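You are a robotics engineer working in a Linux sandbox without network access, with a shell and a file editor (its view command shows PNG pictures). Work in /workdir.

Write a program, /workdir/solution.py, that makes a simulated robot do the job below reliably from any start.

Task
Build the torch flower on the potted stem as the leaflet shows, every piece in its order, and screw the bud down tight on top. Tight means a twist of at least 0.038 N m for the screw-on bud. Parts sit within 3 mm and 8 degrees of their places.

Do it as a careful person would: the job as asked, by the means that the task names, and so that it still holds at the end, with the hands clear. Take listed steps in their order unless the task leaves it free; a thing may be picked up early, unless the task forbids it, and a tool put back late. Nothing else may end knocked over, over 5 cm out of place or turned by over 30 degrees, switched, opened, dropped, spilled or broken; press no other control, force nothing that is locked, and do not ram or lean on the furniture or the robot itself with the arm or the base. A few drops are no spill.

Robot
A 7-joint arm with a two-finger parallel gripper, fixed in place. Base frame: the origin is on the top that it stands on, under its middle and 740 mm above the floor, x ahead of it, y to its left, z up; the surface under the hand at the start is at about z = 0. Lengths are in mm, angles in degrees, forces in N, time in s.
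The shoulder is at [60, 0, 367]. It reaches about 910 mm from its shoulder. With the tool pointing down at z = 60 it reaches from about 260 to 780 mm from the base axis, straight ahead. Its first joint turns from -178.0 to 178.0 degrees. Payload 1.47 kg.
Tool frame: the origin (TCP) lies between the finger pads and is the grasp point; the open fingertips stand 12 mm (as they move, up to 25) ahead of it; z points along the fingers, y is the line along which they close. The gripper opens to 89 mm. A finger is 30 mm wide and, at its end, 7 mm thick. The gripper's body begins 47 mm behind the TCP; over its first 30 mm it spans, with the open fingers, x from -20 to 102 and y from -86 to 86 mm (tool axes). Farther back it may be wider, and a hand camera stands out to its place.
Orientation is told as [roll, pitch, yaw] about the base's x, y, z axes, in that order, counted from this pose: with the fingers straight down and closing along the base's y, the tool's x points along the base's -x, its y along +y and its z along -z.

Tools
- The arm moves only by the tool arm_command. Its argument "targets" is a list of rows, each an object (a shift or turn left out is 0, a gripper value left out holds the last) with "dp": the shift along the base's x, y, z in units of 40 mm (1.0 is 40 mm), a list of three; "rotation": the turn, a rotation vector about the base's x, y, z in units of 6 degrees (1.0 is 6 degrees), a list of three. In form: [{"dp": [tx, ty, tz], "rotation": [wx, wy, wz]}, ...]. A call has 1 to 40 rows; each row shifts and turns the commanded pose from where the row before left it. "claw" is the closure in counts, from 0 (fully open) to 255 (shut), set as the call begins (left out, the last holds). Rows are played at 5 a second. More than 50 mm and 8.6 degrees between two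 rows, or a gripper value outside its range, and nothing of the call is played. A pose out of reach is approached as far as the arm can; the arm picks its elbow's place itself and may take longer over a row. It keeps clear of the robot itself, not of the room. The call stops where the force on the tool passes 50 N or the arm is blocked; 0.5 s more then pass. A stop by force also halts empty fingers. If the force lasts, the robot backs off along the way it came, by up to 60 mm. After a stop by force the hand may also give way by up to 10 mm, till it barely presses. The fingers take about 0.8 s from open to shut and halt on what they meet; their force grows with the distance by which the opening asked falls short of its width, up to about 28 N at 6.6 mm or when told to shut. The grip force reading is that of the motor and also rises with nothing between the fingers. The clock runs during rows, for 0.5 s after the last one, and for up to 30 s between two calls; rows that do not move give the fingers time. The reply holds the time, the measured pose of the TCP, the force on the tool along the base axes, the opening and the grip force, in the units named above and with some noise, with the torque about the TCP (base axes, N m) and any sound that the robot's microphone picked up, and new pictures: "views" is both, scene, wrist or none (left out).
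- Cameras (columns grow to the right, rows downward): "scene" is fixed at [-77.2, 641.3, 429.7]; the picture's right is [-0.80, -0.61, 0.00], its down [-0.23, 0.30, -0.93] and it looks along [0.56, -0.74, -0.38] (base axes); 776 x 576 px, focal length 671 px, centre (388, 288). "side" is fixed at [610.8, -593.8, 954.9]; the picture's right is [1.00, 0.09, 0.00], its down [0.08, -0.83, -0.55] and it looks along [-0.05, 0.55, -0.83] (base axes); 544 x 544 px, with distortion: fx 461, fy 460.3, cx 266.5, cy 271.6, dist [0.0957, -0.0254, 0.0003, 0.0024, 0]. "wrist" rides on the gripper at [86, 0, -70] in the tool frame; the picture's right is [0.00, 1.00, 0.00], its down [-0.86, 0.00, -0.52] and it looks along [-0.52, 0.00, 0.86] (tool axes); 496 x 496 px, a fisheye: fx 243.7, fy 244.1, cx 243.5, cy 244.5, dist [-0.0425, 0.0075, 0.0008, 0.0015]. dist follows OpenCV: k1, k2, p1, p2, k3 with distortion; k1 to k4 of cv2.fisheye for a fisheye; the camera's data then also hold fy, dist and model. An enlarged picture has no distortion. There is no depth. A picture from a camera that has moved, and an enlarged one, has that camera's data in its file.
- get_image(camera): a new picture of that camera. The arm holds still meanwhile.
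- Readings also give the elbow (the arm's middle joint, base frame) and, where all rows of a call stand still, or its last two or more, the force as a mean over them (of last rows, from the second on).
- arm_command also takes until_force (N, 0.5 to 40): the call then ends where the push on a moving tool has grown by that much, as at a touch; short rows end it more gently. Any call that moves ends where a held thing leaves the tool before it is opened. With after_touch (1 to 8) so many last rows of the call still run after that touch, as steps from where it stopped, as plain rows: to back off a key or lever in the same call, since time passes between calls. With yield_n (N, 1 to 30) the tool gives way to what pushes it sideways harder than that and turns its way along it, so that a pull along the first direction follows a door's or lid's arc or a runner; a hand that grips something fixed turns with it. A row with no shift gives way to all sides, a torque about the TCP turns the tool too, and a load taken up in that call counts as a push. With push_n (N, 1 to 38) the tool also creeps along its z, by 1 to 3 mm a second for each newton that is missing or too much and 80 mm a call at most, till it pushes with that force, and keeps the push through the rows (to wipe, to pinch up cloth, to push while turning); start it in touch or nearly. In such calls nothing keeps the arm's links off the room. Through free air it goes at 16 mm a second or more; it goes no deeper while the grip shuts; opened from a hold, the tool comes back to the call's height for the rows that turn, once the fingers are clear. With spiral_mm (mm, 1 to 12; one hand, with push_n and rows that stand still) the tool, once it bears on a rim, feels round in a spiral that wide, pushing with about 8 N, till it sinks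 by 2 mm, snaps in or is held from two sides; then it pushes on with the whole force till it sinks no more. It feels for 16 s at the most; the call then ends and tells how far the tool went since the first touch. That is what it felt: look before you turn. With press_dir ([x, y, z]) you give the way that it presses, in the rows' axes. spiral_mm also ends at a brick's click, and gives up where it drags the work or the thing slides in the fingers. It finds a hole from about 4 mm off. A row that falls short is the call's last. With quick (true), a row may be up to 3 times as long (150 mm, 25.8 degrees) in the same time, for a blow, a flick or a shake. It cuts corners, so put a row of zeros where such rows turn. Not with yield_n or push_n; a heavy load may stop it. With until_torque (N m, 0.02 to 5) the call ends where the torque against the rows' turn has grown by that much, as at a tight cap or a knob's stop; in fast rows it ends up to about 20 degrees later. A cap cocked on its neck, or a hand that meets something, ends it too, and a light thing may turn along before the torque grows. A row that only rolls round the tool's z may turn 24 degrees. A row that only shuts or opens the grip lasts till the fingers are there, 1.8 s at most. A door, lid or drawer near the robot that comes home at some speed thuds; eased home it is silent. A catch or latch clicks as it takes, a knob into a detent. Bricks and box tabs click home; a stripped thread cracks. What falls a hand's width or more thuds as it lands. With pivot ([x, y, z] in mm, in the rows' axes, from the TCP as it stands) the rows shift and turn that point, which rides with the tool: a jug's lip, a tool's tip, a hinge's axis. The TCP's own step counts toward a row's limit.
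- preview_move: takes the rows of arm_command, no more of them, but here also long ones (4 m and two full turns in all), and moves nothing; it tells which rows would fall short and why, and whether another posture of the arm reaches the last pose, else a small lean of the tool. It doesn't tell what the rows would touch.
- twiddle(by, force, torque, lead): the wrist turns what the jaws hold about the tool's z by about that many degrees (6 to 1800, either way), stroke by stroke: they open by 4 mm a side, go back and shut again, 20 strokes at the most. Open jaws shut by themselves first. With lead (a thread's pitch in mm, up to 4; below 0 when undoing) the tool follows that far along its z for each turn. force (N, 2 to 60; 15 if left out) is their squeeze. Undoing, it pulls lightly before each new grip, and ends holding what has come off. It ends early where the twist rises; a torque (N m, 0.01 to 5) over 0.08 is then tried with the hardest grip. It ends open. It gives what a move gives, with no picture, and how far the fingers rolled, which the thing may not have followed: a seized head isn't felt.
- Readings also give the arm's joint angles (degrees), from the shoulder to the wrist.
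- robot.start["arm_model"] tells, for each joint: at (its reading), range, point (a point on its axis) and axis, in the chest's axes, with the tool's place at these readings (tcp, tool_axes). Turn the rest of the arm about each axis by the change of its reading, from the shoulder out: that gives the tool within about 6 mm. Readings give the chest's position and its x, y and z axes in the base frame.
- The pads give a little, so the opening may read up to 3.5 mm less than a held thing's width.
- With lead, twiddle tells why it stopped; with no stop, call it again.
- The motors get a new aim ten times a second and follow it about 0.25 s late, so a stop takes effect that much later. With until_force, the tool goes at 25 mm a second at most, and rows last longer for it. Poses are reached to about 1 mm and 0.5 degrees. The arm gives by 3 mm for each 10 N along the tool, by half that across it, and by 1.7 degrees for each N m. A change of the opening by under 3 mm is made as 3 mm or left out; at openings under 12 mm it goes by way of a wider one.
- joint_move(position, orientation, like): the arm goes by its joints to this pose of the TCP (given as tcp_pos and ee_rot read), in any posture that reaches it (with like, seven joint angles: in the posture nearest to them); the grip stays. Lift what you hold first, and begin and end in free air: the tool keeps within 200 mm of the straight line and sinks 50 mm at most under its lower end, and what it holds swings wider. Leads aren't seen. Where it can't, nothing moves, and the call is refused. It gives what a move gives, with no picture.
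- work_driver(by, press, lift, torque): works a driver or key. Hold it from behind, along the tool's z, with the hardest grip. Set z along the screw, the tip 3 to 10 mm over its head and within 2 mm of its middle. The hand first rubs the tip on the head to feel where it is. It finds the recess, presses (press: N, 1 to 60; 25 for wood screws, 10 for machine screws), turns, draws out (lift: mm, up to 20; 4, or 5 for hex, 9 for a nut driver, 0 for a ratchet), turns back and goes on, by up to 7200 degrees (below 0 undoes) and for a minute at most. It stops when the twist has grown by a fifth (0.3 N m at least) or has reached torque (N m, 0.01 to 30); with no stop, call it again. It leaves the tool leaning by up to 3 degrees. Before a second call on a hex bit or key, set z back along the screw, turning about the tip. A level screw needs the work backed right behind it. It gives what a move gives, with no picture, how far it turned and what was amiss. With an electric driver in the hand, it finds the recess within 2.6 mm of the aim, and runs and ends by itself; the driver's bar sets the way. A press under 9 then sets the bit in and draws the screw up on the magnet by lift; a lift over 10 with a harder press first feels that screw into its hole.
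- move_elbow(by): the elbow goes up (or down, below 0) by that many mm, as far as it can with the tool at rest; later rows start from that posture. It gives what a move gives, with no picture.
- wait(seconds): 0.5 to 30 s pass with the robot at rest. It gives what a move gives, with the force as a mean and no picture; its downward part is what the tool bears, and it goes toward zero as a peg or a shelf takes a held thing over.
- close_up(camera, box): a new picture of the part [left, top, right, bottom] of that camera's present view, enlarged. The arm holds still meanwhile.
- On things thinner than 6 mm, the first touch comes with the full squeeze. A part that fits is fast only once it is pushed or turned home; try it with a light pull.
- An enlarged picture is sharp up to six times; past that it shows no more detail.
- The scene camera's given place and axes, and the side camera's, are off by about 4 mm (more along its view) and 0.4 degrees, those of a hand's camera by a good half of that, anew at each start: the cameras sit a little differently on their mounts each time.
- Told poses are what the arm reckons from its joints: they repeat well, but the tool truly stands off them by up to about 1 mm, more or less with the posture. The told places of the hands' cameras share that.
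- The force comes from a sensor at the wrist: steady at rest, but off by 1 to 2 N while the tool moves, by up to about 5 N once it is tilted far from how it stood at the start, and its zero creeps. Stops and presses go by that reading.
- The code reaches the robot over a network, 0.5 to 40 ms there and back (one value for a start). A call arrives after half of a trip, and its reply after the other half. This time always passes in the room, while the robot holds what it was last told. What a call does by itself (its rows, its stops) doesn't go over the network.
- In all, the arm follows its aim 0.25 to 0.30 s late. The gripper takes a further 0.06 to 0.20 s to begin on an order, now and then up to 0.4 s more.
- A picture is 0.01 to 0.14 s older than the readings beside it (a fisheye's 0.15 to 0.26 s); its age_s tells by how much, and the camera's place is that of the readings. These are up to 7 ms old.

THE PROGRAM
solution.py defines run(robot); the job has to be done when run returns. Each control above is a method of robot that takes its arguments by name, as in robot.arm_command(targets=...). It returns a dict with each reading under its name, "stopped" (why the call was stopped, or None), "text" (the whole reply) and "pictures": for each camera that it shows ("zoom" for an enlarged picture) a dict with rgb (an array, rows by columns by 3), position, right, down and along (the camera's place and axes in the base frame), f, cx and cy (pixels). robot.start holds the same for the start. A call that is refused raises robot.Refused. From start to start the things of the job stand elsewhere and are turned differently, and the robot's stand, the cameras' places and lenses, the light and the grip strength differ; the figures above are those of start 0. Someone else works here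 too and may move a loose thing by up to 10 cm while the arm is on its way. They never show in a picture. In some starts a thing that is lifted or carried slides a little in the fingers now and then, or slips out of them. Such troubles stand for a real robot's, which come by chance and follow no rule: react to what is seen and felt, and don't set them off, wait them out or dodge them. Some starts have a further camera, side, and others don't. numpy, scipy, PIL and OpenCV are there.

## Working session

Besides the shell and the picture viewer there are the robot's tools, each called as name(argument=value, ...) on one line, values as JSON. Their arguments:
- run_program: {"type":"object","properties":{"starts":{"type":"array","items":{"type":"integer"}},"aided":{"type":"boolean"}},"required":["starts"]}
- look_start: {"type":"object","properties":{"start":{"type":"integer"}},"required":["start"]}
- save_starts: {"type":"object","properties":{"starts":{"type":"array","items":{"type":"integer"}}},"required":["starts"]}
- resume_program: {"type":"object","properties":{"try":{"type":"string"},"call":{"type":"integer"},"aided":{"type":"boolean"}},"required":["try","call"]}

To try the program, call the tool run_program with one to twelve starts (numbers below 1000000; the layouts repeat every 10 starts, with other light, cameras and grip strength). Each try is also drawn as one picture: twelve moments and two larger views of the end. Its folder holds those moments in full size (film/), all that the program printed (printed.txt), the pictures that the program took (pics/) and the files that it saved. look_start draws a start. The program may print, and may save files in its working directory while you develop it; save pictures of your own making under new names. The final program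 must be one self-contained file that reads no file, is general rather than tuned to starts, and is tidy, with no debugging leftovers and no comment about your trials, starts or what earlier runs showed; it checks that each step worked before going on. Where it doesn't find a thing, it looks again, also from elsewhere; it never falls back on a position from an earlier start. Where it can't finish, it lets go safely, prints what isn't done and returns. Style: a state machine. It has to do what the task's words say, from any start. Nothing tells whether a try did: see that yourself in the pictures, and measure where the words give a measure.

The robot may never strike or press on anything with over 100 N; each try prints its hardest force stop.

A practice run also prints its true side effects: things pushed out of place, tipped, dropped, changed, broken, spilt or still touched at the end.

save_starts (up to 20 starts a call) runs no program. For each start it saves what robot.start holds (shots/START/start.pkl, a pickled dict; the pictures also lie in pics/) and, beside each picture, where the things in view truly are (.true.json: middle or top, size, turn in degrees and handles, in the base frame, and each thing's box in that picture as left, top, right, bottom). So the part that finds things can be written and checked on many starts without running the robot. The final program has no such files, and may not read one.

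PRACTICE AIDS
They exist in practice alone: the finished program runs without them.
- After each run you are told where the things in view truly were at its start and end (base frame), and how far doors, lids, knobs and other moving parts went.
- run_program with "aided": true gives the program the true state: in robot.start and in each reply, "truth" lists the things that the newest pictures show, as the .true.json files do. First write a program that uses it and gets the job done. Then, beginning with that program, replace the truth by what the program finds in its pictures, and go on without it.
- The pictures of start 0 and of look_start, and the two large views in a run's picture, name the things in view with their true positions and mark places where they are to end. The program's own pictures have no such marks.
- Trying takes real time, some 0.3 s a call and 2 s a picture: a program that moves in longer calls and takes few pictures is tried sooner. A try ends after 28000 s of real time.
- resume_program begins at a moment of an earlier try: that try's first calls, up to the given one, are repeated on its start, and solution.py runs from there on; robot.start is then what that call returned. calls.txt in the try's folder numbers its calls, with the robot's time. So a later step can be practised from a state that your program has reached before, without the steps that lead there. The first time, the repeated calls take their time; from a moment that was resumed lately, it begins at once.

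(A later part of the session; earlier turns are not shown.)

```bash
cd /workdir && wc -l src/*.py && cat src/a_geometry.py src/b_shapes.py src/c_hand.py
```

```text
  112 src/a_geometry.py
  200 src/b_shapes.py
  144 src/c_hand.py
  560 src/d_vision.py
  287 src/e_plan.py
  197 src/f_robot.py
  528 src/g_job.py
 2028 total
import contextlib
import copy
import dataclasses
import enum
import functools
import itertools
import math

import cv2
import numpy as np
from scipy.interpolate import CubicSpline
from scipy.linalg import block_diag
from scipy.spatial.transform import Rotation

# ---------------------------------------------------------------------------------------------
# Geometry.  A pose is a 4 x 4 matrix; most helpers also take stacks of them.
# ---------------------------------------------------------------------------------------------

EX, EY, UP = np.eye(3)
FINGERS_DOWN = np.diag([-1.0, 1.0, -1.0])


def norm(v):
    return np.linalg.norm(v, axis=-1)


def unit(v):
    v = np.asarray(v, float)
    return v / (norm(v)[..., None] + 1e-12)


def rotation(vector):
    """Rotation matrices for rotation vectors in radians."""
    vector = np.asarray(vector, float)
    return Rotation.from_rotvec(vector.reshape(-1, 3)).as_matrix().reshape(vector.shape + (3,))


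def rotation_vector(matrix):
    return Rotation.from_matrix(matrix.reshape(-1, 3, 3)).as_rotvec().reshape(matrix.shape[:-1])


def pose(position=(0, 0, 0), axes=np.eye(3)):
    position, axes = np.asarray(position, float), np.asarray(axes, float)
    out = np.zeros(np.broadcast_shapes(position.shape[:-1], axes.shape[:-2]) + (4, 4))
    out[..., :3, :3], out[..., :3, 3], out[..., 3, 3] = axes, position, 1.0
    return out


def turn(axis, degrees):
    return pose(axes=rotation(np.radians(degrees)[..., None] * np.asarray(axis, float)))


def inverse(p):
    axes = np.swapaxes(p[..., :3, :3], -1, -2)
    return pose(-(axes @ p[..., :3, 3:])[..., 0], axes)


def carry(p, points):
    """Points (n x 3) moved by a pose, or by each of a stack of poses."""
    return points @ np.swapaxes(p[..., :3, :3], -1, -2) + p[..., None, :3, 3]


def shifted(p, by):
    return pose(by) @ p


def raised(p, by):
    return shifted(p, np.asarray(by, float)[..., None] * UP)


def placed(p, position):
    return pose(position, p[..., :3, :3])


def angle_between(p, q):
    trace = np.sum(p[..., :3, :3] * q[..., :3, :3], axis=(-1, -2))
    return np.degrees(np.arccos(np.clip((trace - 1) / 2, -1, 1)))


def distance(p, q):
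    return norm(p[..., :3, 3] - q[..., :3, 3])


def tilt(p):
    """Angle between a pose's z and the vertical."""
    return np.degrees(np.arccos(np.clip(p[..., 2, 2], -1, 1)))


def heading(p):
    """Turn of a nearly upright pose about the vertical."""
    return np.degrees(np.arctan2(p[..., 1, 0] - p[..., 0, 1], p[..., 0, 0] + p[..., 1, 1]))


def wrap(degrees, period=360.0):
    return (degrees + period / 2) % period - period / 2


def between(p, q, shares):
    """Poses on the straight way from p to q."""
    shares = np.asarray(shares, float)[..., None]
    spin = rotation(shares * rotation_vector(q[:3, :3] @ p[:3, :3].T))
    return pose(p[:3, 3] + shares * (q[:3, 3] - p[:3, 3]), spin @ p[:3, :3])


def squared_up(columns):
    u, _, vt = np.linalg.svd(np.array(columns, float).T)
    return u @ vt


def lattice(*axes):
    return np.stack(np.meshgrid(*axes, indexing="ij"), -1).reshape(-1, len(axes)).astype(float)


# ---------------------------------------------------------------------------------------------
# The kit.  A part's frame has its origin under the hub, z along the bore, x through a petal.
# ---------------------------------------------------------------------------------------------

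BORE, THREAD_PITCH = 3.6, 1.0
SOIL, STEM_TOP, POT_RADIUS = 42.0, 237.0, 46.0
BOARD_TOP, BOARD_SIZES = 18.0, ((244, 280), (270, 300))


class Mesh:
    """A surface made of tubes: grids of points whose rings are closed."""

    def __init__(self, tubes):
        quads, edges, neighbours = [], [], []
        vertex_count = quad_count = 0
        for tube in tubes:
            rings, around = tube.shape[:2]
            v = np.arange(rings * around).reshape(rings, around) + vertex_count
            q = np.arange((rings - 1) * around).reshape(rings - 1, around) + quad_count
            w = np.roll(v, -1, 1)
            quads.append(np.dstack([v[:-1], w[:-1], w[1:], v[1:]]).reshape(-1, 4))
            for edge, beside in (((w[:-1], w[1:]), 1), ((v[1:], w[1:]), 0)):
                edges.append(np.dstack(edge).reshape(-1, 2))
                neighbours.append(np.dstack([q, np.roll(q, -1, beside)]).reshape(-1, 2))
            vertex_count += v.size
            quad_count += q.size
        self.vertices = np.concatenate([tube.reshape(-1, 3) for tube in tubes])
        self.quads, self.edges, self.neighbours = map(np.concatenate, (quads, edges, neighbours))

    def surface(self, spacing):
        """Points that cover the surface evenly."""
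        found = []
        for a, b, c, d in self.vertices[self.quads]:
            s, t = (np.linspace(0, 1, int(max(norm(e), norm(f)) * 1.5 / spacing) + 2)
                    for e, f in ((b - a, c - d), (d - a, c - b)))
            s, t = s[:, None, None], t[:, None]
            found.append(((a + s * (b - a)) * (1 - t) + (d + s * (c - d)) * t).reshape(-1, 3))
        found = np.concatenate(found)
        return found[np.unique(np.round(found / spacing), axis=0, return_index=True)[1]]


def spline(knots, count):
    return CubicSpline(np.linspace(0, 1, len(knots)), knots)(np.linspace(0, 1, count))


def revolved(profile, sides=24):
    radius, z = np.array(profile, float).T[..., None]
    angle = np.linspace(0, 2 * np.pi, sides, endpoint=False)
    return np.dstack([radius * np.cos(angle), radius * np.sin(angle), z + 0 * angle])


def hub(radius, height, sides=24):
    return revolved([(BORE, 0), (radius, 0), (radius, height), (BORE, height), (BORE, 0)], sides)


def petals(count, radii, heights, half_widths, bend, curl):
    """A ring of thin petals; bend wraps them round the axis and curl lifts their edges."""
    r, z, w = spline(np.c_[radii, heights, half_widths + [0]], 11).T[..., None]
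    y = w * np.array([-1, -0.5, 0, 0.5, 1, 0.5, 0, -0.5])
    lift = curl * y * y / 100 + np.minimum(w, 1) * 0.15 * np.array([0, 1, 1, 1, 0, -1, -1, -1])
    arc = bend * y / r
    slope = unit(np.gradient(np.c_[r, z], axis=0))
    petal = np.dstack([r - y * np.sin(arc / 2) * np.sinc(arc / 2 / np.pi) - lift * slope[:, 1:],
                       y * np.sinc(arc / np.pi), z + lift * slope[:, :1]])
    return [petal @ turn(UP, 360 * k / count)[:3, :3].T for k in range(count)]


def ribbons(knots, count):
    """A band that stands on edge along a curve, and its mirror image."""
    line = spline(knots, count)
    side = unit(np.gradient(line, axis=0))[:, ::-1] * [0.15, -0.15]
    band = np.stack([np.c_[line + s * side, np.full(count, z)]
                     for s, z in ((1, 2.2), (1, 9.8), (-1, 9.8), (-1, 2.2))], 1)
    ends = band.mean(1, keepdims=True).repeat(4, 1)
    band = np.concatenate([ends[:1], band, ends[-1:]])
    return [band, band * [-1, 1, 1]]


class Kind:
    """One sort of part.

    colour, tint: its colour family and its usual log chroma.
    rise:         what it adds to the height of the stack.
    folds:        how often it repeats in a turn (0: it is round).
    grips:        where the pads may bear: (half width, lowest z, highest z, headings of the hand).
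    two_way:      it is the same after half a turn about its y.
    soft:         it gives in a grip.
    """

    def __init__(self, name, tubes, colour, tint=None, rise=0, folds=0, grips=(), two_way=False,
                 soft=False):
        self.name, self.colour, self.tint, self.rise = name, colour, tint, rise
        self.folds, self.grips, self.two_way, self.soft = folds, grips, two_way, soft
        self.mesh = Mesh(tubes)
        self.radius = norm(self.mesh.vertices[:, :2]).max()
        self.height = self.mesh.vertices[:, 2].max()
        self.middle = self.height / 2 * UP
        self.extent = norm(self.mesh.vertices - self.middle).max()
        self.cell = self.extent / 14
        self.points = self.mesh.surface(min(2.0, 0.7 * self.cell))

    def squeezed(self, along, opening):
        """The same part as it looks between fingers that close along a direction."""
        if not self.soft:
            return self
        other, share = copy.copy(self), 1 - min(1, opening / (2 * self.grips[0][0]))
        other.mesh = copy.copy(self.mesh)
        other.mesh.vertices = self.mesh.vertices @ (np.eye(3) - share * np.outer(along, along))
        return other


ALL_ROUND = np.arange(0, 360, 15)

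MOSS = Kind("moss disc", [hub(27, 9, 40)], "green", (-0.21, -1.45), 9, 0,
            [(27, 0, 9, ALL_ROUND)], two_way=True)
BOW = Kind("ribbon bow",
           [hub(7, 12), *ribbons([(3.1, -5.2), (11.4, -13.1), (15.9, -24.9)], 6),
            *ribbons([(6.5, 2.4), (14.9, 9.9), (22, 11.9), (30.4, 8), (32.9, 2), (31, -4.6),
                      (24.8, -6), (15.3, -3.6), (6, -1.1)], 17)],
           "yellow", (0.28, -1.8), 12, 1,
           [(33.2, 2.2, 9.8, np.array([90, 270])), (10.5, 2.2, 12, np.array([0, 180]))], two_way=True)
LEAVES = Kind("leaf pair",
              [hub(8, 14), *petals(2, [6.9, 20.3, 32.9, 46.1, 59.3, 72.3],
                                   [3.5, 7.9, 12, 15.7, 15.5, 12.8],
                                   [1.9, 12.2, 14.8, 13.8, 9.2], 0, -0.2)],
              "green", (-0.51, -2.3), 14, 2, [(8, 0, 14, ALL_ROUND)])
SLEEVE = Kind("stem sleeve", [hub(6.85, 16)], "green", (-0.63, -1.9), 16, 0,
              [(6.85, 0, 16, ALL_ROUND)], two_way=True)
CALYX = Kind("calyx",
             [hub(8, 12), *petals(5, [7, 10.3, 14.2, 17.7, 20.6, 24.4],
                                  [1.7, 3.7, 5.8, 7.5, 7.8, 7.4],
                                  [1.1, 4.5, 5.9, 5.5, 3.9], 0.3, 0.8)],
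             "green", (-0.64, -2.2), 12, 5, [(8, 0, 12, ALL_ROUND)])
LARGE_WHORL = Kind("large whorl",
                   [hub(8, 15), *petals(7, [7, 19, 29, 40.3, 50.7, 60.2],
                                        [2, 4, 6.2, 6.3, 4.9, 1.6],
                                        [3, 9.5, 12.5, 13.2, 10], 0.3, 1.2)],
                   "pink", (2.45, 2.1), 15, 7, [(8, 0, 15, ALL_ROUND)])
MEDIUM_WHORL = Kind("medium whorl",
                    [hub(8, 15), *petals(7, [7, 16, 25.4, 34.8, 43.5, 52.2],
                                         [2, 4.9, 7.2, 9.8, 12.1, 11.2],
                                         [3, 8, 11.5, 12.2, 9.6], 0.2, 0.6)],
                    "pink", (2.87, 2.4), 15, 7, [(8, 0, 15, ALL_ROUND)])
SMALL_WHORL = Kind("small whorl",
                   [hub(8, 15), *petals(6, [7, 15.8, 24.5, 32.2, 37.8, 43.2],
                                        [2.1, 3.4, 7.6, 13.3, 19.1, 22.1],
                                        [3.1, 8.3, 11.5, 12.1, 9.5], 0.4, 1.6)],
                   "pink", (2.52, 1.14), 15, 6, [(8, 0, 15, ALL_ROUND)])
WIDE_CUP = Kind("wide petal cup",
                [hub(8, 15), *petals(6, [7, 16.2, 22.8, 25.5, 27, 29.5],
                                     [2.3, 5.5, 12.3, 18.3, 25.6, 33.1],
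                                     [4, 11, 14, 14.1, 10.4], 0.8, 0.1)],
                "pink", (1.73, 0.78), 15, 6, [(26.7, 17, 28, np.arange(0, 360, 60))], soft=True)
MEDIUM_CUP = Kind("medium petal cup",
                  [hub(8, 15), *petals(6, [7, 13.9, 19.2, 21.7, 22.9, 25.3],
                                       [2.3, 5.2, 11.8, 18.5, 26.1, 34.1],
                                       [4, 9.3, 12.8, 12.2, 8.8], 0.9, -0.2)],
                  "pink", (0.65, 0.12), 15, 6, [(22.7, 17, 28, np.arange(0, 360, 60))], soft=True)
NARROW_CUP = Kind("narrow petal cup",
                  [hub(8, 15), *petals(5, [7, 12.8, 16.5, 18.1, 18.9, 20.8],
                                       [2.1, 5.3, 12.2, 18.9, 26.1, 34.1],
                                       [5, 10.1, 12.5, 12.3, 8.7], 1, -0.3)],
                  "beige", (0.17, -0.24), 15, 5, [(20, 17, 28, np.arange(18, 360, 36))], soft=True)
BUD = Kind("screw-on bud",
           [revolved([(0, 8), (3, 8), (3, 0), (7.5, 0), *zip(
               spline([7.5, 12.3, 12.9, 13, 11.3, 6.8, 0], 13), np.linspace(11.7, 56.8, 13))])],
           "pink", (1.0, 0.33), 0, 0, [(13.2, 20, 38, ALL_ROUND)])

POT = Kind("pot", [revolved([(0, 0), (36.6, 0), (41.9, 31.9), (POT_RADIUS, 31.9), (POT_RADIUS, 41),
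                             (44.1, SOIL), (0, SOIL)], 40)], "clay")


def stem_above(low):
    shaft = [(3, z) for z in np.linspace(low, STEM_TOP - 2.1, 12)]
    return Kind("stem", [revolved([(0, low), *shaft, (1.8, STEM_TOP), (0, STEM_TOP)])], "stem")


STEM = stem_above(SOIL)

# The leaflet: the pieces from the soil up, each with its turn about the stem from the bow's.
LEAFLET = [(MOSS, 0), (BOW, 0), (LEAVES, 0), (SLEEVE, 0), (LEAVES, 90), (SLEEVE, 0), (CALYX, 0),
           (LARGE_WHORL, 28.6), (MEDIUM_WHORL, 3), (SMALL_WHORL, 55.5), (WIDE_CUP, 23.5),
           (MEDIUM_CUP, 47), (NARROW_CUP, 26), (BUD, 0)]


class Thing:
    """A part and where it is."""

    def __init__(self, kind, where):
        self.kind, self.pose = kind, where

    @property
    def middle(self):
        return carry(self.pose, self.kind.middle[None])[0]

    @property
    def points(self):
        return carry(self.pose, self.kind.points)


# ---------------------------------------------------------------------------------------------
# The hand and the arm.
# ---------------------------------------------------------------------------------------------

WIDEST = 88.9
CAMERA = pose((85.65, 0, -70.2), np.array([[0, 1, 0], [-0.85564, 0, -0.51757],
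                                           [-0.51757, 0, 0.85564]]).T)
BODY_BOXES = np.array([
    [(-21, -52, -75), (29, 52, -47)], [(-30, -52, -110), (34, 52, -75)],
    [(-38, -52, -150), (38, 52, -110)], [(-57, -18, -121), (-30, 18, -79)],
    [(-42, -58, -175), (42, 58, -150)], [(-44, -44, -200), (44, 44, -175)],
    [(74, -20, -97), (97, 20, -70)], [(86, -20, -90), (103, 20, -64)],
    [(95, -20, -95), (109, 20, -72)], [(34, -12, -125), (58, 12, -103)],
    [(58, -12, -112), (80, 12, -90)]], float)


def tip_reach(opening):
    """How far the fingertips stand ahead of the TCP."""
    return math.sqrt(55 ** 2 - (opening / 2 - 9) ** 2) - 29.9


def finger_boxes(opening, closing_to=None):
    """The room that the fingers take, on their way to a smaller opening if one is given."""
    closing_to = opening if closing_to is None else closing_to
    inner, outer, tip = closing_to / 2, opening / 2, max(tip_reach(opening), tip_reach(closing_to))
    one = np.array([[(-15, inner, tip - 45), (15, outer + 7, tip)],
                    [(-10, inner, tip - 45), (10, outer + 13, tip - 10)],
                    [(-18, inner + 2, tip - 58), (18, outer + 28, tip - 38)],
                    [(-18, inner + 2, tip - 85), (18, outer + 44, tip - 55)]])
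    return np.concatenate([one, np.sort(one * [1, -1, 1], axis=1)])


def hand_boxes(opening, closing_to=None):
    return np.concatenate([finger_boxes(opening, closing_to), BODY_BOXES])


def box_skin(boxes, spacings):
    """Points on the faces of boxes."""
    found = []
    for (low, high), spacing in zip(boxes, spacings):
        points = lattice(*(np.linspace(a, b, int((b - a) / spacing) + 2) for a, b in zip(low, high)))
        found.append(points[(np.isclose(points, low) | np.isclose(points, high)).any(1)])
    return np.concatenate(found)


def hand_skin(opening, closing_to=None):
    """Points on the hand, with a margin round all but the fingers' ends."""
    margins = np.array([0, 1, 3, 4] * 2 + [5] * len(BODY_BOXES))[:, None, None] * [[-1], [1]]
    return box_skin(hand_boxes(opening, closing_to) + margins,
                    [6, 9, 14, 18] * 2 + [20] * len(BODY_BOXES))


def box_gap(points, boxes):
    """Distance of points from the nearest box, negative inside."""
    gap = np.inf
    for low, high in boxes:
        beyond = np.maximum(low - points, points - high)
        gap = np.minimum(gap, norm(np.maximum(beyond, 0)) + np.minimum(beyond.max(-1), 0))
    return gap


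def tool_axes(back, lean):
    """The tool with its camera away from the heading 'back', leaning the body towards it."""
    return turn(UP, back) @ turn(EY, lean) @ pose(axes=FINGERS_DOWN)


class Arm:
    """Kinematics for stacks of joint vectors (radians)."""

    def __init__(self, start):
        model, chest = start["arm_model"], np.array(start["chest position"])
        self.zero, self.limits = np.radians(model["at"]), np.radians(model["range"])
        self.points, self.axes = np.array(model["point"]) + chest, unit(model["axis"])
        self.tool = pose(np.array(model["tcp"]) + chest, squared_up(model["tool_axes"]))
        self.shoulder = self.points[1]

    def forward(self, joints):
        """The tool's pose, and a point on each joint's axis with that axis."""
        spins = rotation((joints - self.zero)[..., None] * self.axes)
        links = pose(self.points - (spins @ self.points[..., None])[..., 0], spins)
        chain, points, axes = np.eye(4), [], []
        for i in range(7):
            chain = chain @ links[..., i, :, :]
            points.append(chain[..., :3, :3] @ self.points[i] + chain[..., :3, 3])
            axes.append(chain[..., :3, :3] @ self.axes[i])
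        return chain @ self.tool, np.stack(points, -2), np.stack(axes, -2)

    def solve(self, targets, joints, rounds=40):
        """Joints near the given ones, elbow up, for each target; and which of them reach it."""
        joints = np.array(np.broadcast_to(joints, targets.shape[:-2] + (7,)))
        for n in range(rounds + 1):
            tool, points, axes = self.forward(joints)
            error = np.concatenate([(targets[..., :3, 3] - tool[..., :3, 3]) / 300, rotation_vector(
                targets[..., :3, :3] @ np.swapaxes(tool[..., :3, :3], -1, -2))], -1)
            if n == rounds:
                return joints, norm(error) < 0.003
            levers = np.cross(axes, tool[..., None, :3, 3] - points) / 300
            columns = np.concatenate([levers, axes], -1)
            rows = np.swapaxes(columns, -1, -2)
            drift = -joints * [0, 0, 0.3, 0, 0, 0, 0] * (n < rounds - 8)
            left = error[..., None] - rows @ drift[..., None]
            step = drift + (columns @ np.linalg.solve(rows @ columns + 1e-3 * np.eye(6), left))[..., 0]
            step /= np.maximum(1, 2 * np.abs(step).max(-1, keepdims=True))
            joints = np.clip(joints + step, self.limits[:, 0] + 0.05, self.limits[:, 1] - 0.05)

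    def bent_to(self, joints, place):
        """The posture with the same wrist that has the tool at a place."""
        for _ in range(15):
            tool, points, axes = self.forward(joints)
            levers = np.cross(axes, tool[:3, 3] - points).T * [1, 1, 0, 1, 0, 0, 0]
            joints = joints + np.clip(np.linalg.pinv(levers, 0.03) @ (place - tool[:3, 3]), -0.2, 0.2)
            joints = np.clip(joints, self.limits[:, 0] + 0.05, self.limits[:, 1] - 0.05)
        return joints

    def postures(self, targets):
        """The plainest posture for each target, and its strain (infinite: out of reach)."""
        wrist = targets[..., :3, 3] - 247 * targets[..., :3, 2] - self.shoulder
        swing = np.arctan2(wrist[..., 1], wrist[..., 0])
        roll = np.radians(wrap(np.degrees(swing) - heading(targets @ pose(axes=FINGERS_DOWN)) - 180))
        seeds = np.tile([0, 0.2, 0, 1.9, 0, 1.0, 0], (4,) + swing.shape + (1,))
        seeds[..., 0], seeds[..., 6] = swing, np.clip(roll, -2.6, 2.6)
        seeds[1, ..., 5] = -0.5
        seeds[2:, ..., 4] = np.reshape([1.2, -1.2], (2,) + (1,) * swing.ndim)
        joints, reached = self.solve(np.broadcast_to(targets, (4,) + targets.shape), seeds)
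        strain = np.where(reached & (np.abs(joints[..., 4]) < 1.8), self.strain(joints), np.inf)
        best = strain.argmin(0)
        return np.take_along_axis(joints, best[None, ..., None], 0)[0], strain.min(0)

    def strain(self, joints):
        """Grows near the joints' stops, with a swung elbow and with a stretched or folded arm."""
        spare = np.minimum(joints - self.limits[:, 0], self.limits[:, 1] - joints)
        return (np.sum(np.maximum(0, 1 - spare / 0.35), -1) * 2 + 2 * np.abs(joints[..., 2])
                + 0.3 * np.abs(joints[..., 4]) + 4 * np.maximum(0, 1 - joints[..., 3]) ** 2
                + 4 * np.maximum(0, joints[..., 3] - 2.7))

    def links(self, joints):
        """Centres of the balls that hold the forearm and the wrist."""
        tool, points, _ = self.forward(joints)
        elbow, wrist, last = points[..., 3, :], points[..., 5, :], tool[..., :3, 3]
        balls = [elbow + share * (wrist - elbow) for share in np.linspace(0, 1, 7)]
        balls += [last - depth * tool[..., :3, 2] for depth in (205, 245)]
        return np.stack(balls + [(wrist + balls[-1]) / 2, (wrist + balls[-2]) / 2], -2)
```

```bash
cd /workdir && cat src/e_plan.py
```

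```text
# ---------------------------------------------------------------------------------------------
# Planning.  Each grasp is weighed at the part and at the stem together.
# ---------------------------------------------------------------------------------------------

LEANS = np.array([-60, -45, -36, -28, -15, 0, 10, 20, 30, 38, 46, 55, 62, 70, 80, 90, 105, 120])
HEADINGS = np.arange(0, 360, 10)
SIGHT_LINE = 44.0  # the lean at which the hand camera looks along a held part's bore
APPROACH = 45.0
CARRY_LEVEL = STEM_TOP + 25
BASE = np.array([60.0, 0, 0])
PLATE = np.array([(-137, -137, 65), (137, 217, 102)], float)
COLUMNS = [(0, 0, 128, 102), (60, 0, 66, 420), (-90, 168, 36, 900)]


class Room:
    """The heights of all that the hand has to keep off, on a grid over the table.

    The plate of the robot's stand floats above the table, so things may lie under its edge.
    """

    CELL = Ground.CELL / 2

    def __init__(self, fixed, things=()):
        heights = fixed.copy()
        for thing in things:
            np.maximum.at(heights, self.cells(thing.points), thing.points[:, 2])
        self.beneath = cv2.dilate(heights, disc(2))
        (x0, x1), (y0, y1) = self.cells(PLATE)
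        np.maximum(heights[x0:x1 + 1, y0:y1 + 1], PLATE[1, 2], out=heights[x0:x1 + 1, y0:y1 + 1])
        self.near = cv2.dilate(heights, disc(2))
        self.wide = cv2.dilate(heights, np.ones((17, 17)))
        self.widest = cv2.dilate(heights, np.ones((47, 47)))

    @classmethod
    def fixtures(cls, ground, things):
        """The grid for the furniture, the boards and the robot's own columns."""
        size = (2 * Ground.COUNT,) * 2
        steps = Ground.START + cls.CELL * np.arange(size[0])
        points = lattice(steps, steps, [0])
        heights = cv2.resize(ground.furniture(), size, interpolation=cv2.INTER_NEAREST).ravel()
        for middle, radius in [(0 * UP, 340)] + [(t.middle, t.kind.radius + 30) for t in things]:
            heights[(heights > 100) & (norm((points - middle)[:, :2]) < radius)] = 0
        for where, halves in ground.boards():
            inside = (np.abs(carry(inverse(where), points)[:, :2]) < halves).all(1)
            heights[inside] = np.maximum(heights[inside], BOARD_TOP)
        for x, y, radius, height in COLUMNS:
            heights[norm(points - (x, y, 0)) < radius] = height
        return heights.reshape(size).astype(np.float32)

    @classmethod
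    def cells(cls, points):
        cells = ((points[..., :2] - Ground.START) / cls.CELL + 0.5).astype(np.int32)
        cells = np.clip(cells, 0, 2 * Ground.COUNT - 1)
        return cells[..., 0], cells[..., 1]

    def gap(self, points, heights):
        """How high the lowest of each set of points is above what lies under it."""
        return (points[..., 2] - heights[self.cells(points)]).min(-1)

    def hand_gap(self, tools, skin):
        gaps = []
        for some in np.array_split(tools, 1 + len(tools) // 400):
            points = carry(some, skin)
            cells, z = self.cells(points), points[..., 2]
            gaps.append((z - np.where(z < PLATE[0, 2], self.beneath[cells], self.near[cells])).min(1))
        return np.concatenate(gaps)

    def clears_arm(self, arm, joints):
        return self.gap(arm.links(joints), self.widest) > 50


def stem_room(held, width):
    """How much stem may stand above the base of a held part before it meets the hand."""
    steps = np.arange(0, 210, 3.0)
    blocked = box_gap(carry(held, steps[:, None] * UP), BODY_BOXES) < 6.5
    blocked |= box_gap(carry(held, steps[:, None] * UP), finger_boxes(width)) < 4
    return np.where(blocked.any(-1), steps[blocked.argmax(-1)], steps[-1])


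class Jaws:
    """The hand as it closes on a thing of some width."""

    def __init__(self, width):
        self.width, self.opening = width, width + (9 if width < 20 else 12)
        self.skin = hand_skin(self.opening, width)


def hand_front(boxes):
    """How far the hand reaches ahead of the TCP, for each millimetre across the tool."""
    front = np.full((301, 301), -999.0)
    for (x0, y0, _), (x1, y1, z) in boxes:
        patch = front[math.floor(x0) + 149:math.ceil(x1) + 152, math.ceil(y0) + 150:math.floor(y1) + 151]
        np.maximum(patch, z, out=patch)
    return front


class Grasps(Jaws):
    """All the ways to take one grip on a part: poses of the tool in the part's frame.

    For each: its lean, the length along which the pads bear, how nearly the hand brushes
    the rest of the part (0 to 1), and how much stem may stand above the part.
    """

    def __init__(self, kind, half, low, high, headings):
        super().__init__(2 * half)
        middle, tip = (low + high) / 2 * UP, tip_reach(self.width)
        stiff = kind.points[kind.points[:, 1] > (-7.5 if kind is BOW else -np.inf)]
        root = 7 * unit(stiff * (1, 1, 0)) + 2.5 * UP
        solid = np.concatenate([root + share * (stiff - root) for share in (0.4, 0.7, 1)])
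        solid = solid[np.unique(np.round(solid / 1.7), axis=0, return_index=True)[1]]
        fronts = (hand_front(hand_boxes(self.opening, self.width + 1 + 2 * kind.soft)),
                  hand_front(hand_boxes(self.opening) + [[-2.5], [2.5]]))

        found = []
        for lean, across in itertools.product(LEANS, (-19, -15, -11, -6, 0, 6, 11, 15, 19)):
            axes = tool_axes(headings, lean)
            local = carry(inverse(axes), solid - middle) + (across, 0, 0)
            x, y = np.moveaxis(np.round(local[..., :2]).astype(int) + 150, -1, 0)
            deepest, roomy = ((front[x, y] - local[..., 2]).max(1) + 0.3 for front in fronts)
            for along in tip - np.array([-6, -3, -0.5, 1.5, 3.5, 6, 9, 14]):
                for k in np.flatnonzero(deepest < along + 2.5):
                    depth = max(along, deepest[k])
                    found.append((axes[k], (across, 0, depth), lean, min(max(roomy[k] - depth, 0) / 6, 1)))
        axes, spots, leans, brushes = (np.array(column) for column in zip(*found))
        poses = pose(middle) @ axes @ pose(-spots)

        heights = np.linspace(low, high, 40)
        x, _, z = np.moveaxis(carry(inverse(poses), heights[:, None] * UP), -1, 0)
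        inside = np.minimum(np.minimum(15 - abs(x), tip - z), (11 - abs(x) + tip - z) / 1.4)
        contact = np.mean(np.clip(inside / 1.5, 0, 1), -1) * (high - low)
        keep = contact > 1.5
        self.poses, self.leans, self.contact, self.brushes = (a[keep] for a in (poses, leans, contact, brushes))
        self.stem_room = np.concatenate([stem_room(inverse(some), self.width)
                                         for some in np.array_split(self.poses, 20)])


@functools.cache
def grasps_of(kind):
    return [Grasps(kind, *grip) for grip in kind.grips]


def backed_off(tools):
    return tools @ pose((0, 0, -APPROACH))


def aloft(tools, points, level=CARRY_LEVEL):
    """The tools raised till their points pass over the stem, and drawn away from the arm's base."""
    rise = np.maximum(level - carry(tools, points)[..., 2].min(-1), 0)
    outward = (tools[..., :3, 3] - BASE) * (1, 1, 0)
    return raised(shifted(tools, unit(outward) * np.maximum(290 - norm(outward), 0)[..., None]), rise)


def under_plate(points):
    return ((points > PLATE[0] - (4, 4, 99)) & (points < PLATE[1] + 4)).all(-1).any(-1)


def postures_over(arm, tools, highs, room):
    """Postures high over the tools from which the arm can go down and in, and the worst strain."""
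    over, strain = arm.postures(highs)
    joints, descent = over, backed_off(tools) - highs
    for step in [highs + share * descent for share in (0.33, 0.67, 1)] + [tools]:
        higher = joints
        joints, reached = arm.solve(step, higher, 14)
        smooth = np.abs(joints - higher).max(-1) < 0.9
        strain = np.where(reached & smooth, np.maximum(strain, arm.strain(joints)), np.inf)
    return over, np.where(room.clears_arm(arm, joints), strain, np.inf)


def likeness(picks, tried):
    """A cost for poses that are like some which have not worked."""
    return sum(8 * np.exp(-(angle_between(picks, failed) / 35) ** 2) * (distance(picks, failed) < 50)
               for failed in tried)


@dataclasses.dataclass
class Plan:
    """A grasp: the tool's poses at the part and where it goes, and the arm's postures over them."""
    cost: float
    thing: Thing
    jaws: Jaws
    pick: np.ndarray
    over_pick: np.ndarray
    home: np.ndarray
    over_home: np.ndarray
    to_stem: bool = True


def plan_aside(arm, room, thing, tried):
    """A pinch from above that takes a hemmed-in part to a free place on the table, or None."""
    points = thing.points
    shifts = lattice(np.arange(-200, 201, 10), np.arange(-200, 201, 10), [-points[:, 2].min()])
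    free = cv2.distanceTransform(np.uint8(room.near == 0), cv2.DIST_L2, 5) * Room.CELL
    merit = np.minimum(free[room.cells(thing.middle + shifts)], thing.kind.extent + 55) - 0.1 * norm(shifts)
    shift = shifts[np.argmax(merit - 99 * (abs(norm(thing.middle + shifts - BASE) - 460) > 190))]
    plans = []
    for axes in tool_axes(np.arange(0, 360, 5), 0):
        local = carry(inverse(placed(axes, thing.middle)), points)
        local = local[abs(local[:, 0]) < 15]
        low, high = local[:, 1].min(), local[:, 1].max()
        one, other = (local[abs(local[:, 1] - end) < 1.5] for end in (low, high))
        skew = norm(one[:, None, ::2] - other[:, ::2]).min()
        if high - low > WIDEST - 13 or skew > 4:
            continue
        jaws = Jaws(high - low)
        middle = (one.mean(0) + other.mean(0)) / 2 + (0, 0, 14 - tip_reach(jaws.width))
        deepest = placed(axes, thing.middle) @ pose(middle)
        short = max(0, 1.5 - room.hand_gap(deepest[None], jaws.skin)[0])
        tools = shifted(raised(deepest, short), [0 * shift, shift])
        joints, strain = postures_over(arm, tools, aloft(backed_off(tools), jaws.skin), room)
        cost = strain.sum() + skew + short + likeness(tools[0], tried)
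        if short < 10 and cost < np.inf:
            plans.append(Plan(cost, thing, jaws, tools[0], joints[0], tools[1], joints[1], False))
    return min(plans, key=lambda plan: plan.cost, default=None)


class Planner:
    """Finds the best way to bring a part to any of its seats on the stem.

    room holds all but the part itself; stack_room also leaves out the stem.
    tried are poses of the tool that have not worked.
    """

    def __init__(self, arm, seats, room, stack_room, tried, on_stem):
        self.arm, self.seats, self.room, self.stack_room = arm, seats, room, stack_room
        self.tried, self.on_stem = tried, on_stem
        self.level, self.fall_cost = seats[0, 2, 3], 0.04 if len(seats) > 9 else 0.12
        tools = placed(tool_axes(HEADINGS[:, None], LEANS), seats[0, :3, 3] + 22 * UP)
        self.joints, self.strain = postures_over(
            arm, tools, raised(tools, CARRY_LEVEL - self.level), stack_room)

    def best(self, thing):
        starts = thing.pose @ flips(thing.kind)[:1 if self.on_stem else 2]
        best = None
        for start, grasps in itertools.product(starts, grasps_of(thing.kind)):
            costs, homes, over_homes = self.weigh(thing.kind, start, grasps)
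            order = np.argsort(costs)[:np.isfinite(costs).sum()]
            for batch in np.array_split(order, 1 + len(order) // 1000):
                if not len(batch) or (best and costs[batch[0]] + 0.5 > best.cost):
                    break
                for i, more, joints in self.feasible(Thing(thing.kind, start), grasps, batch, homes):
                    if not best or costs[i] + more < best.cost:
                        best = Plan(costs[i] + more, Thing(thing.kind, start), grasps,
                                    start @ grasps.poses[i], joints, homes[i], over_homes[i])
        return best

    def drops(self, grasps):
        return np.maximum(0, STEM_TOP - self.level - grasps.stem_room)

    def weigh(self, kind, start, grasps):
        """Each grasp's cost before obstacles, with its best pose and posture at the stem."""
        sideways = grasps.poses[:, :3, 1] @ np.swapaxes(self.seats[:, :3, :3], 1, 2)
        backs = np.round(np.degrees(np.arctan2(-sideways[..., 0], sideways[..., 1])) / 10)
        backs, leans = backs.astype(int) % 36, np.searchsorted(LEANS, grasps.leans)
        seat = self.strain[backs, leans].argmin(0)
        cells = backs[seat, np.arange(len(seat))], leans
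        picks, drops = start @ grasps.poses, self.drops(grasps)
        costs = (self.strain[cells] + 22 / grasps.contact + self.fall_cost * drops + (drops > 3)
                 + ((180 - tilt(picks)) / 50) ** 2 + (picks[:, 2, 1] / 0.26) ** 2
                 + (9 if kind.soft else 3) * np.sin(np.radians(grasps.leans - SIGHT_LINE)) ** 2
                 + (grasps.leans / 90) ** 2 + 2 * grasps.brushes + (grasps.leans < -10) * (6 if kind is BUD else 1))
        costs[(tilt(picks) < 100) | (drops > (0 if self.on_stem else STEM_TOP - self.level - 3))] = np.inf
        return costs + likeness(picks, self.tried), self.seats[seat] @ grasps.poses, self.joints[cells]

    def feasible(self, thing, grasps, batch, homes):
        """Those of a batch that the room and the arm allow, with their added cost and posture."""
        picks = thing.pose @ grasps.poses[batch]
        gaps = self.room.hand_gap(picks, grasps.skin)
        free = np.flatnonzero(gaps > 0.6)
        ways = np.round(picks[free, :3, 1:3].reshape(-1, 6) * 8)
        alike = np.unique(np.c_[ways, gaps[free] > 1.8], axis=0, return_index=True)[1]
        batch, picks, gaps = batch[free[alike]], picks[free[alike]], gaps[free[alike]]
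        if not len(batch):
            return []
        hovers = backed_off(picks)
        highs = aloft(hovers, grasps.skin)
        joints, costs = postures_over(self.arm, picks, highs, self.room)
        for share in (0, 0.25, 0.5, 0.75):
            points = carry(hovers + share * (highs - hovers), grasps.skin)
            costs[self.room.gap(points, self.room.near) < 2] = np.inf
        costs[under_plate(thing.points[::5] + (hovers - picks)[:, None, :3, 3])] = np.inf
        short = 0.6 - self.stack_room.hand_gap(
            raised(homes[batch], self.drops(grasps)[batch]), grasps.skin)
        costs[short > (0 if self.on_stem else 60)] = np.inf
        costs += 1.2 / gaps + self.fall_cost * np.maximum(short, 0)
        return [option for option in zip(batch, costs, joints) if option[1] < np.inf]
```

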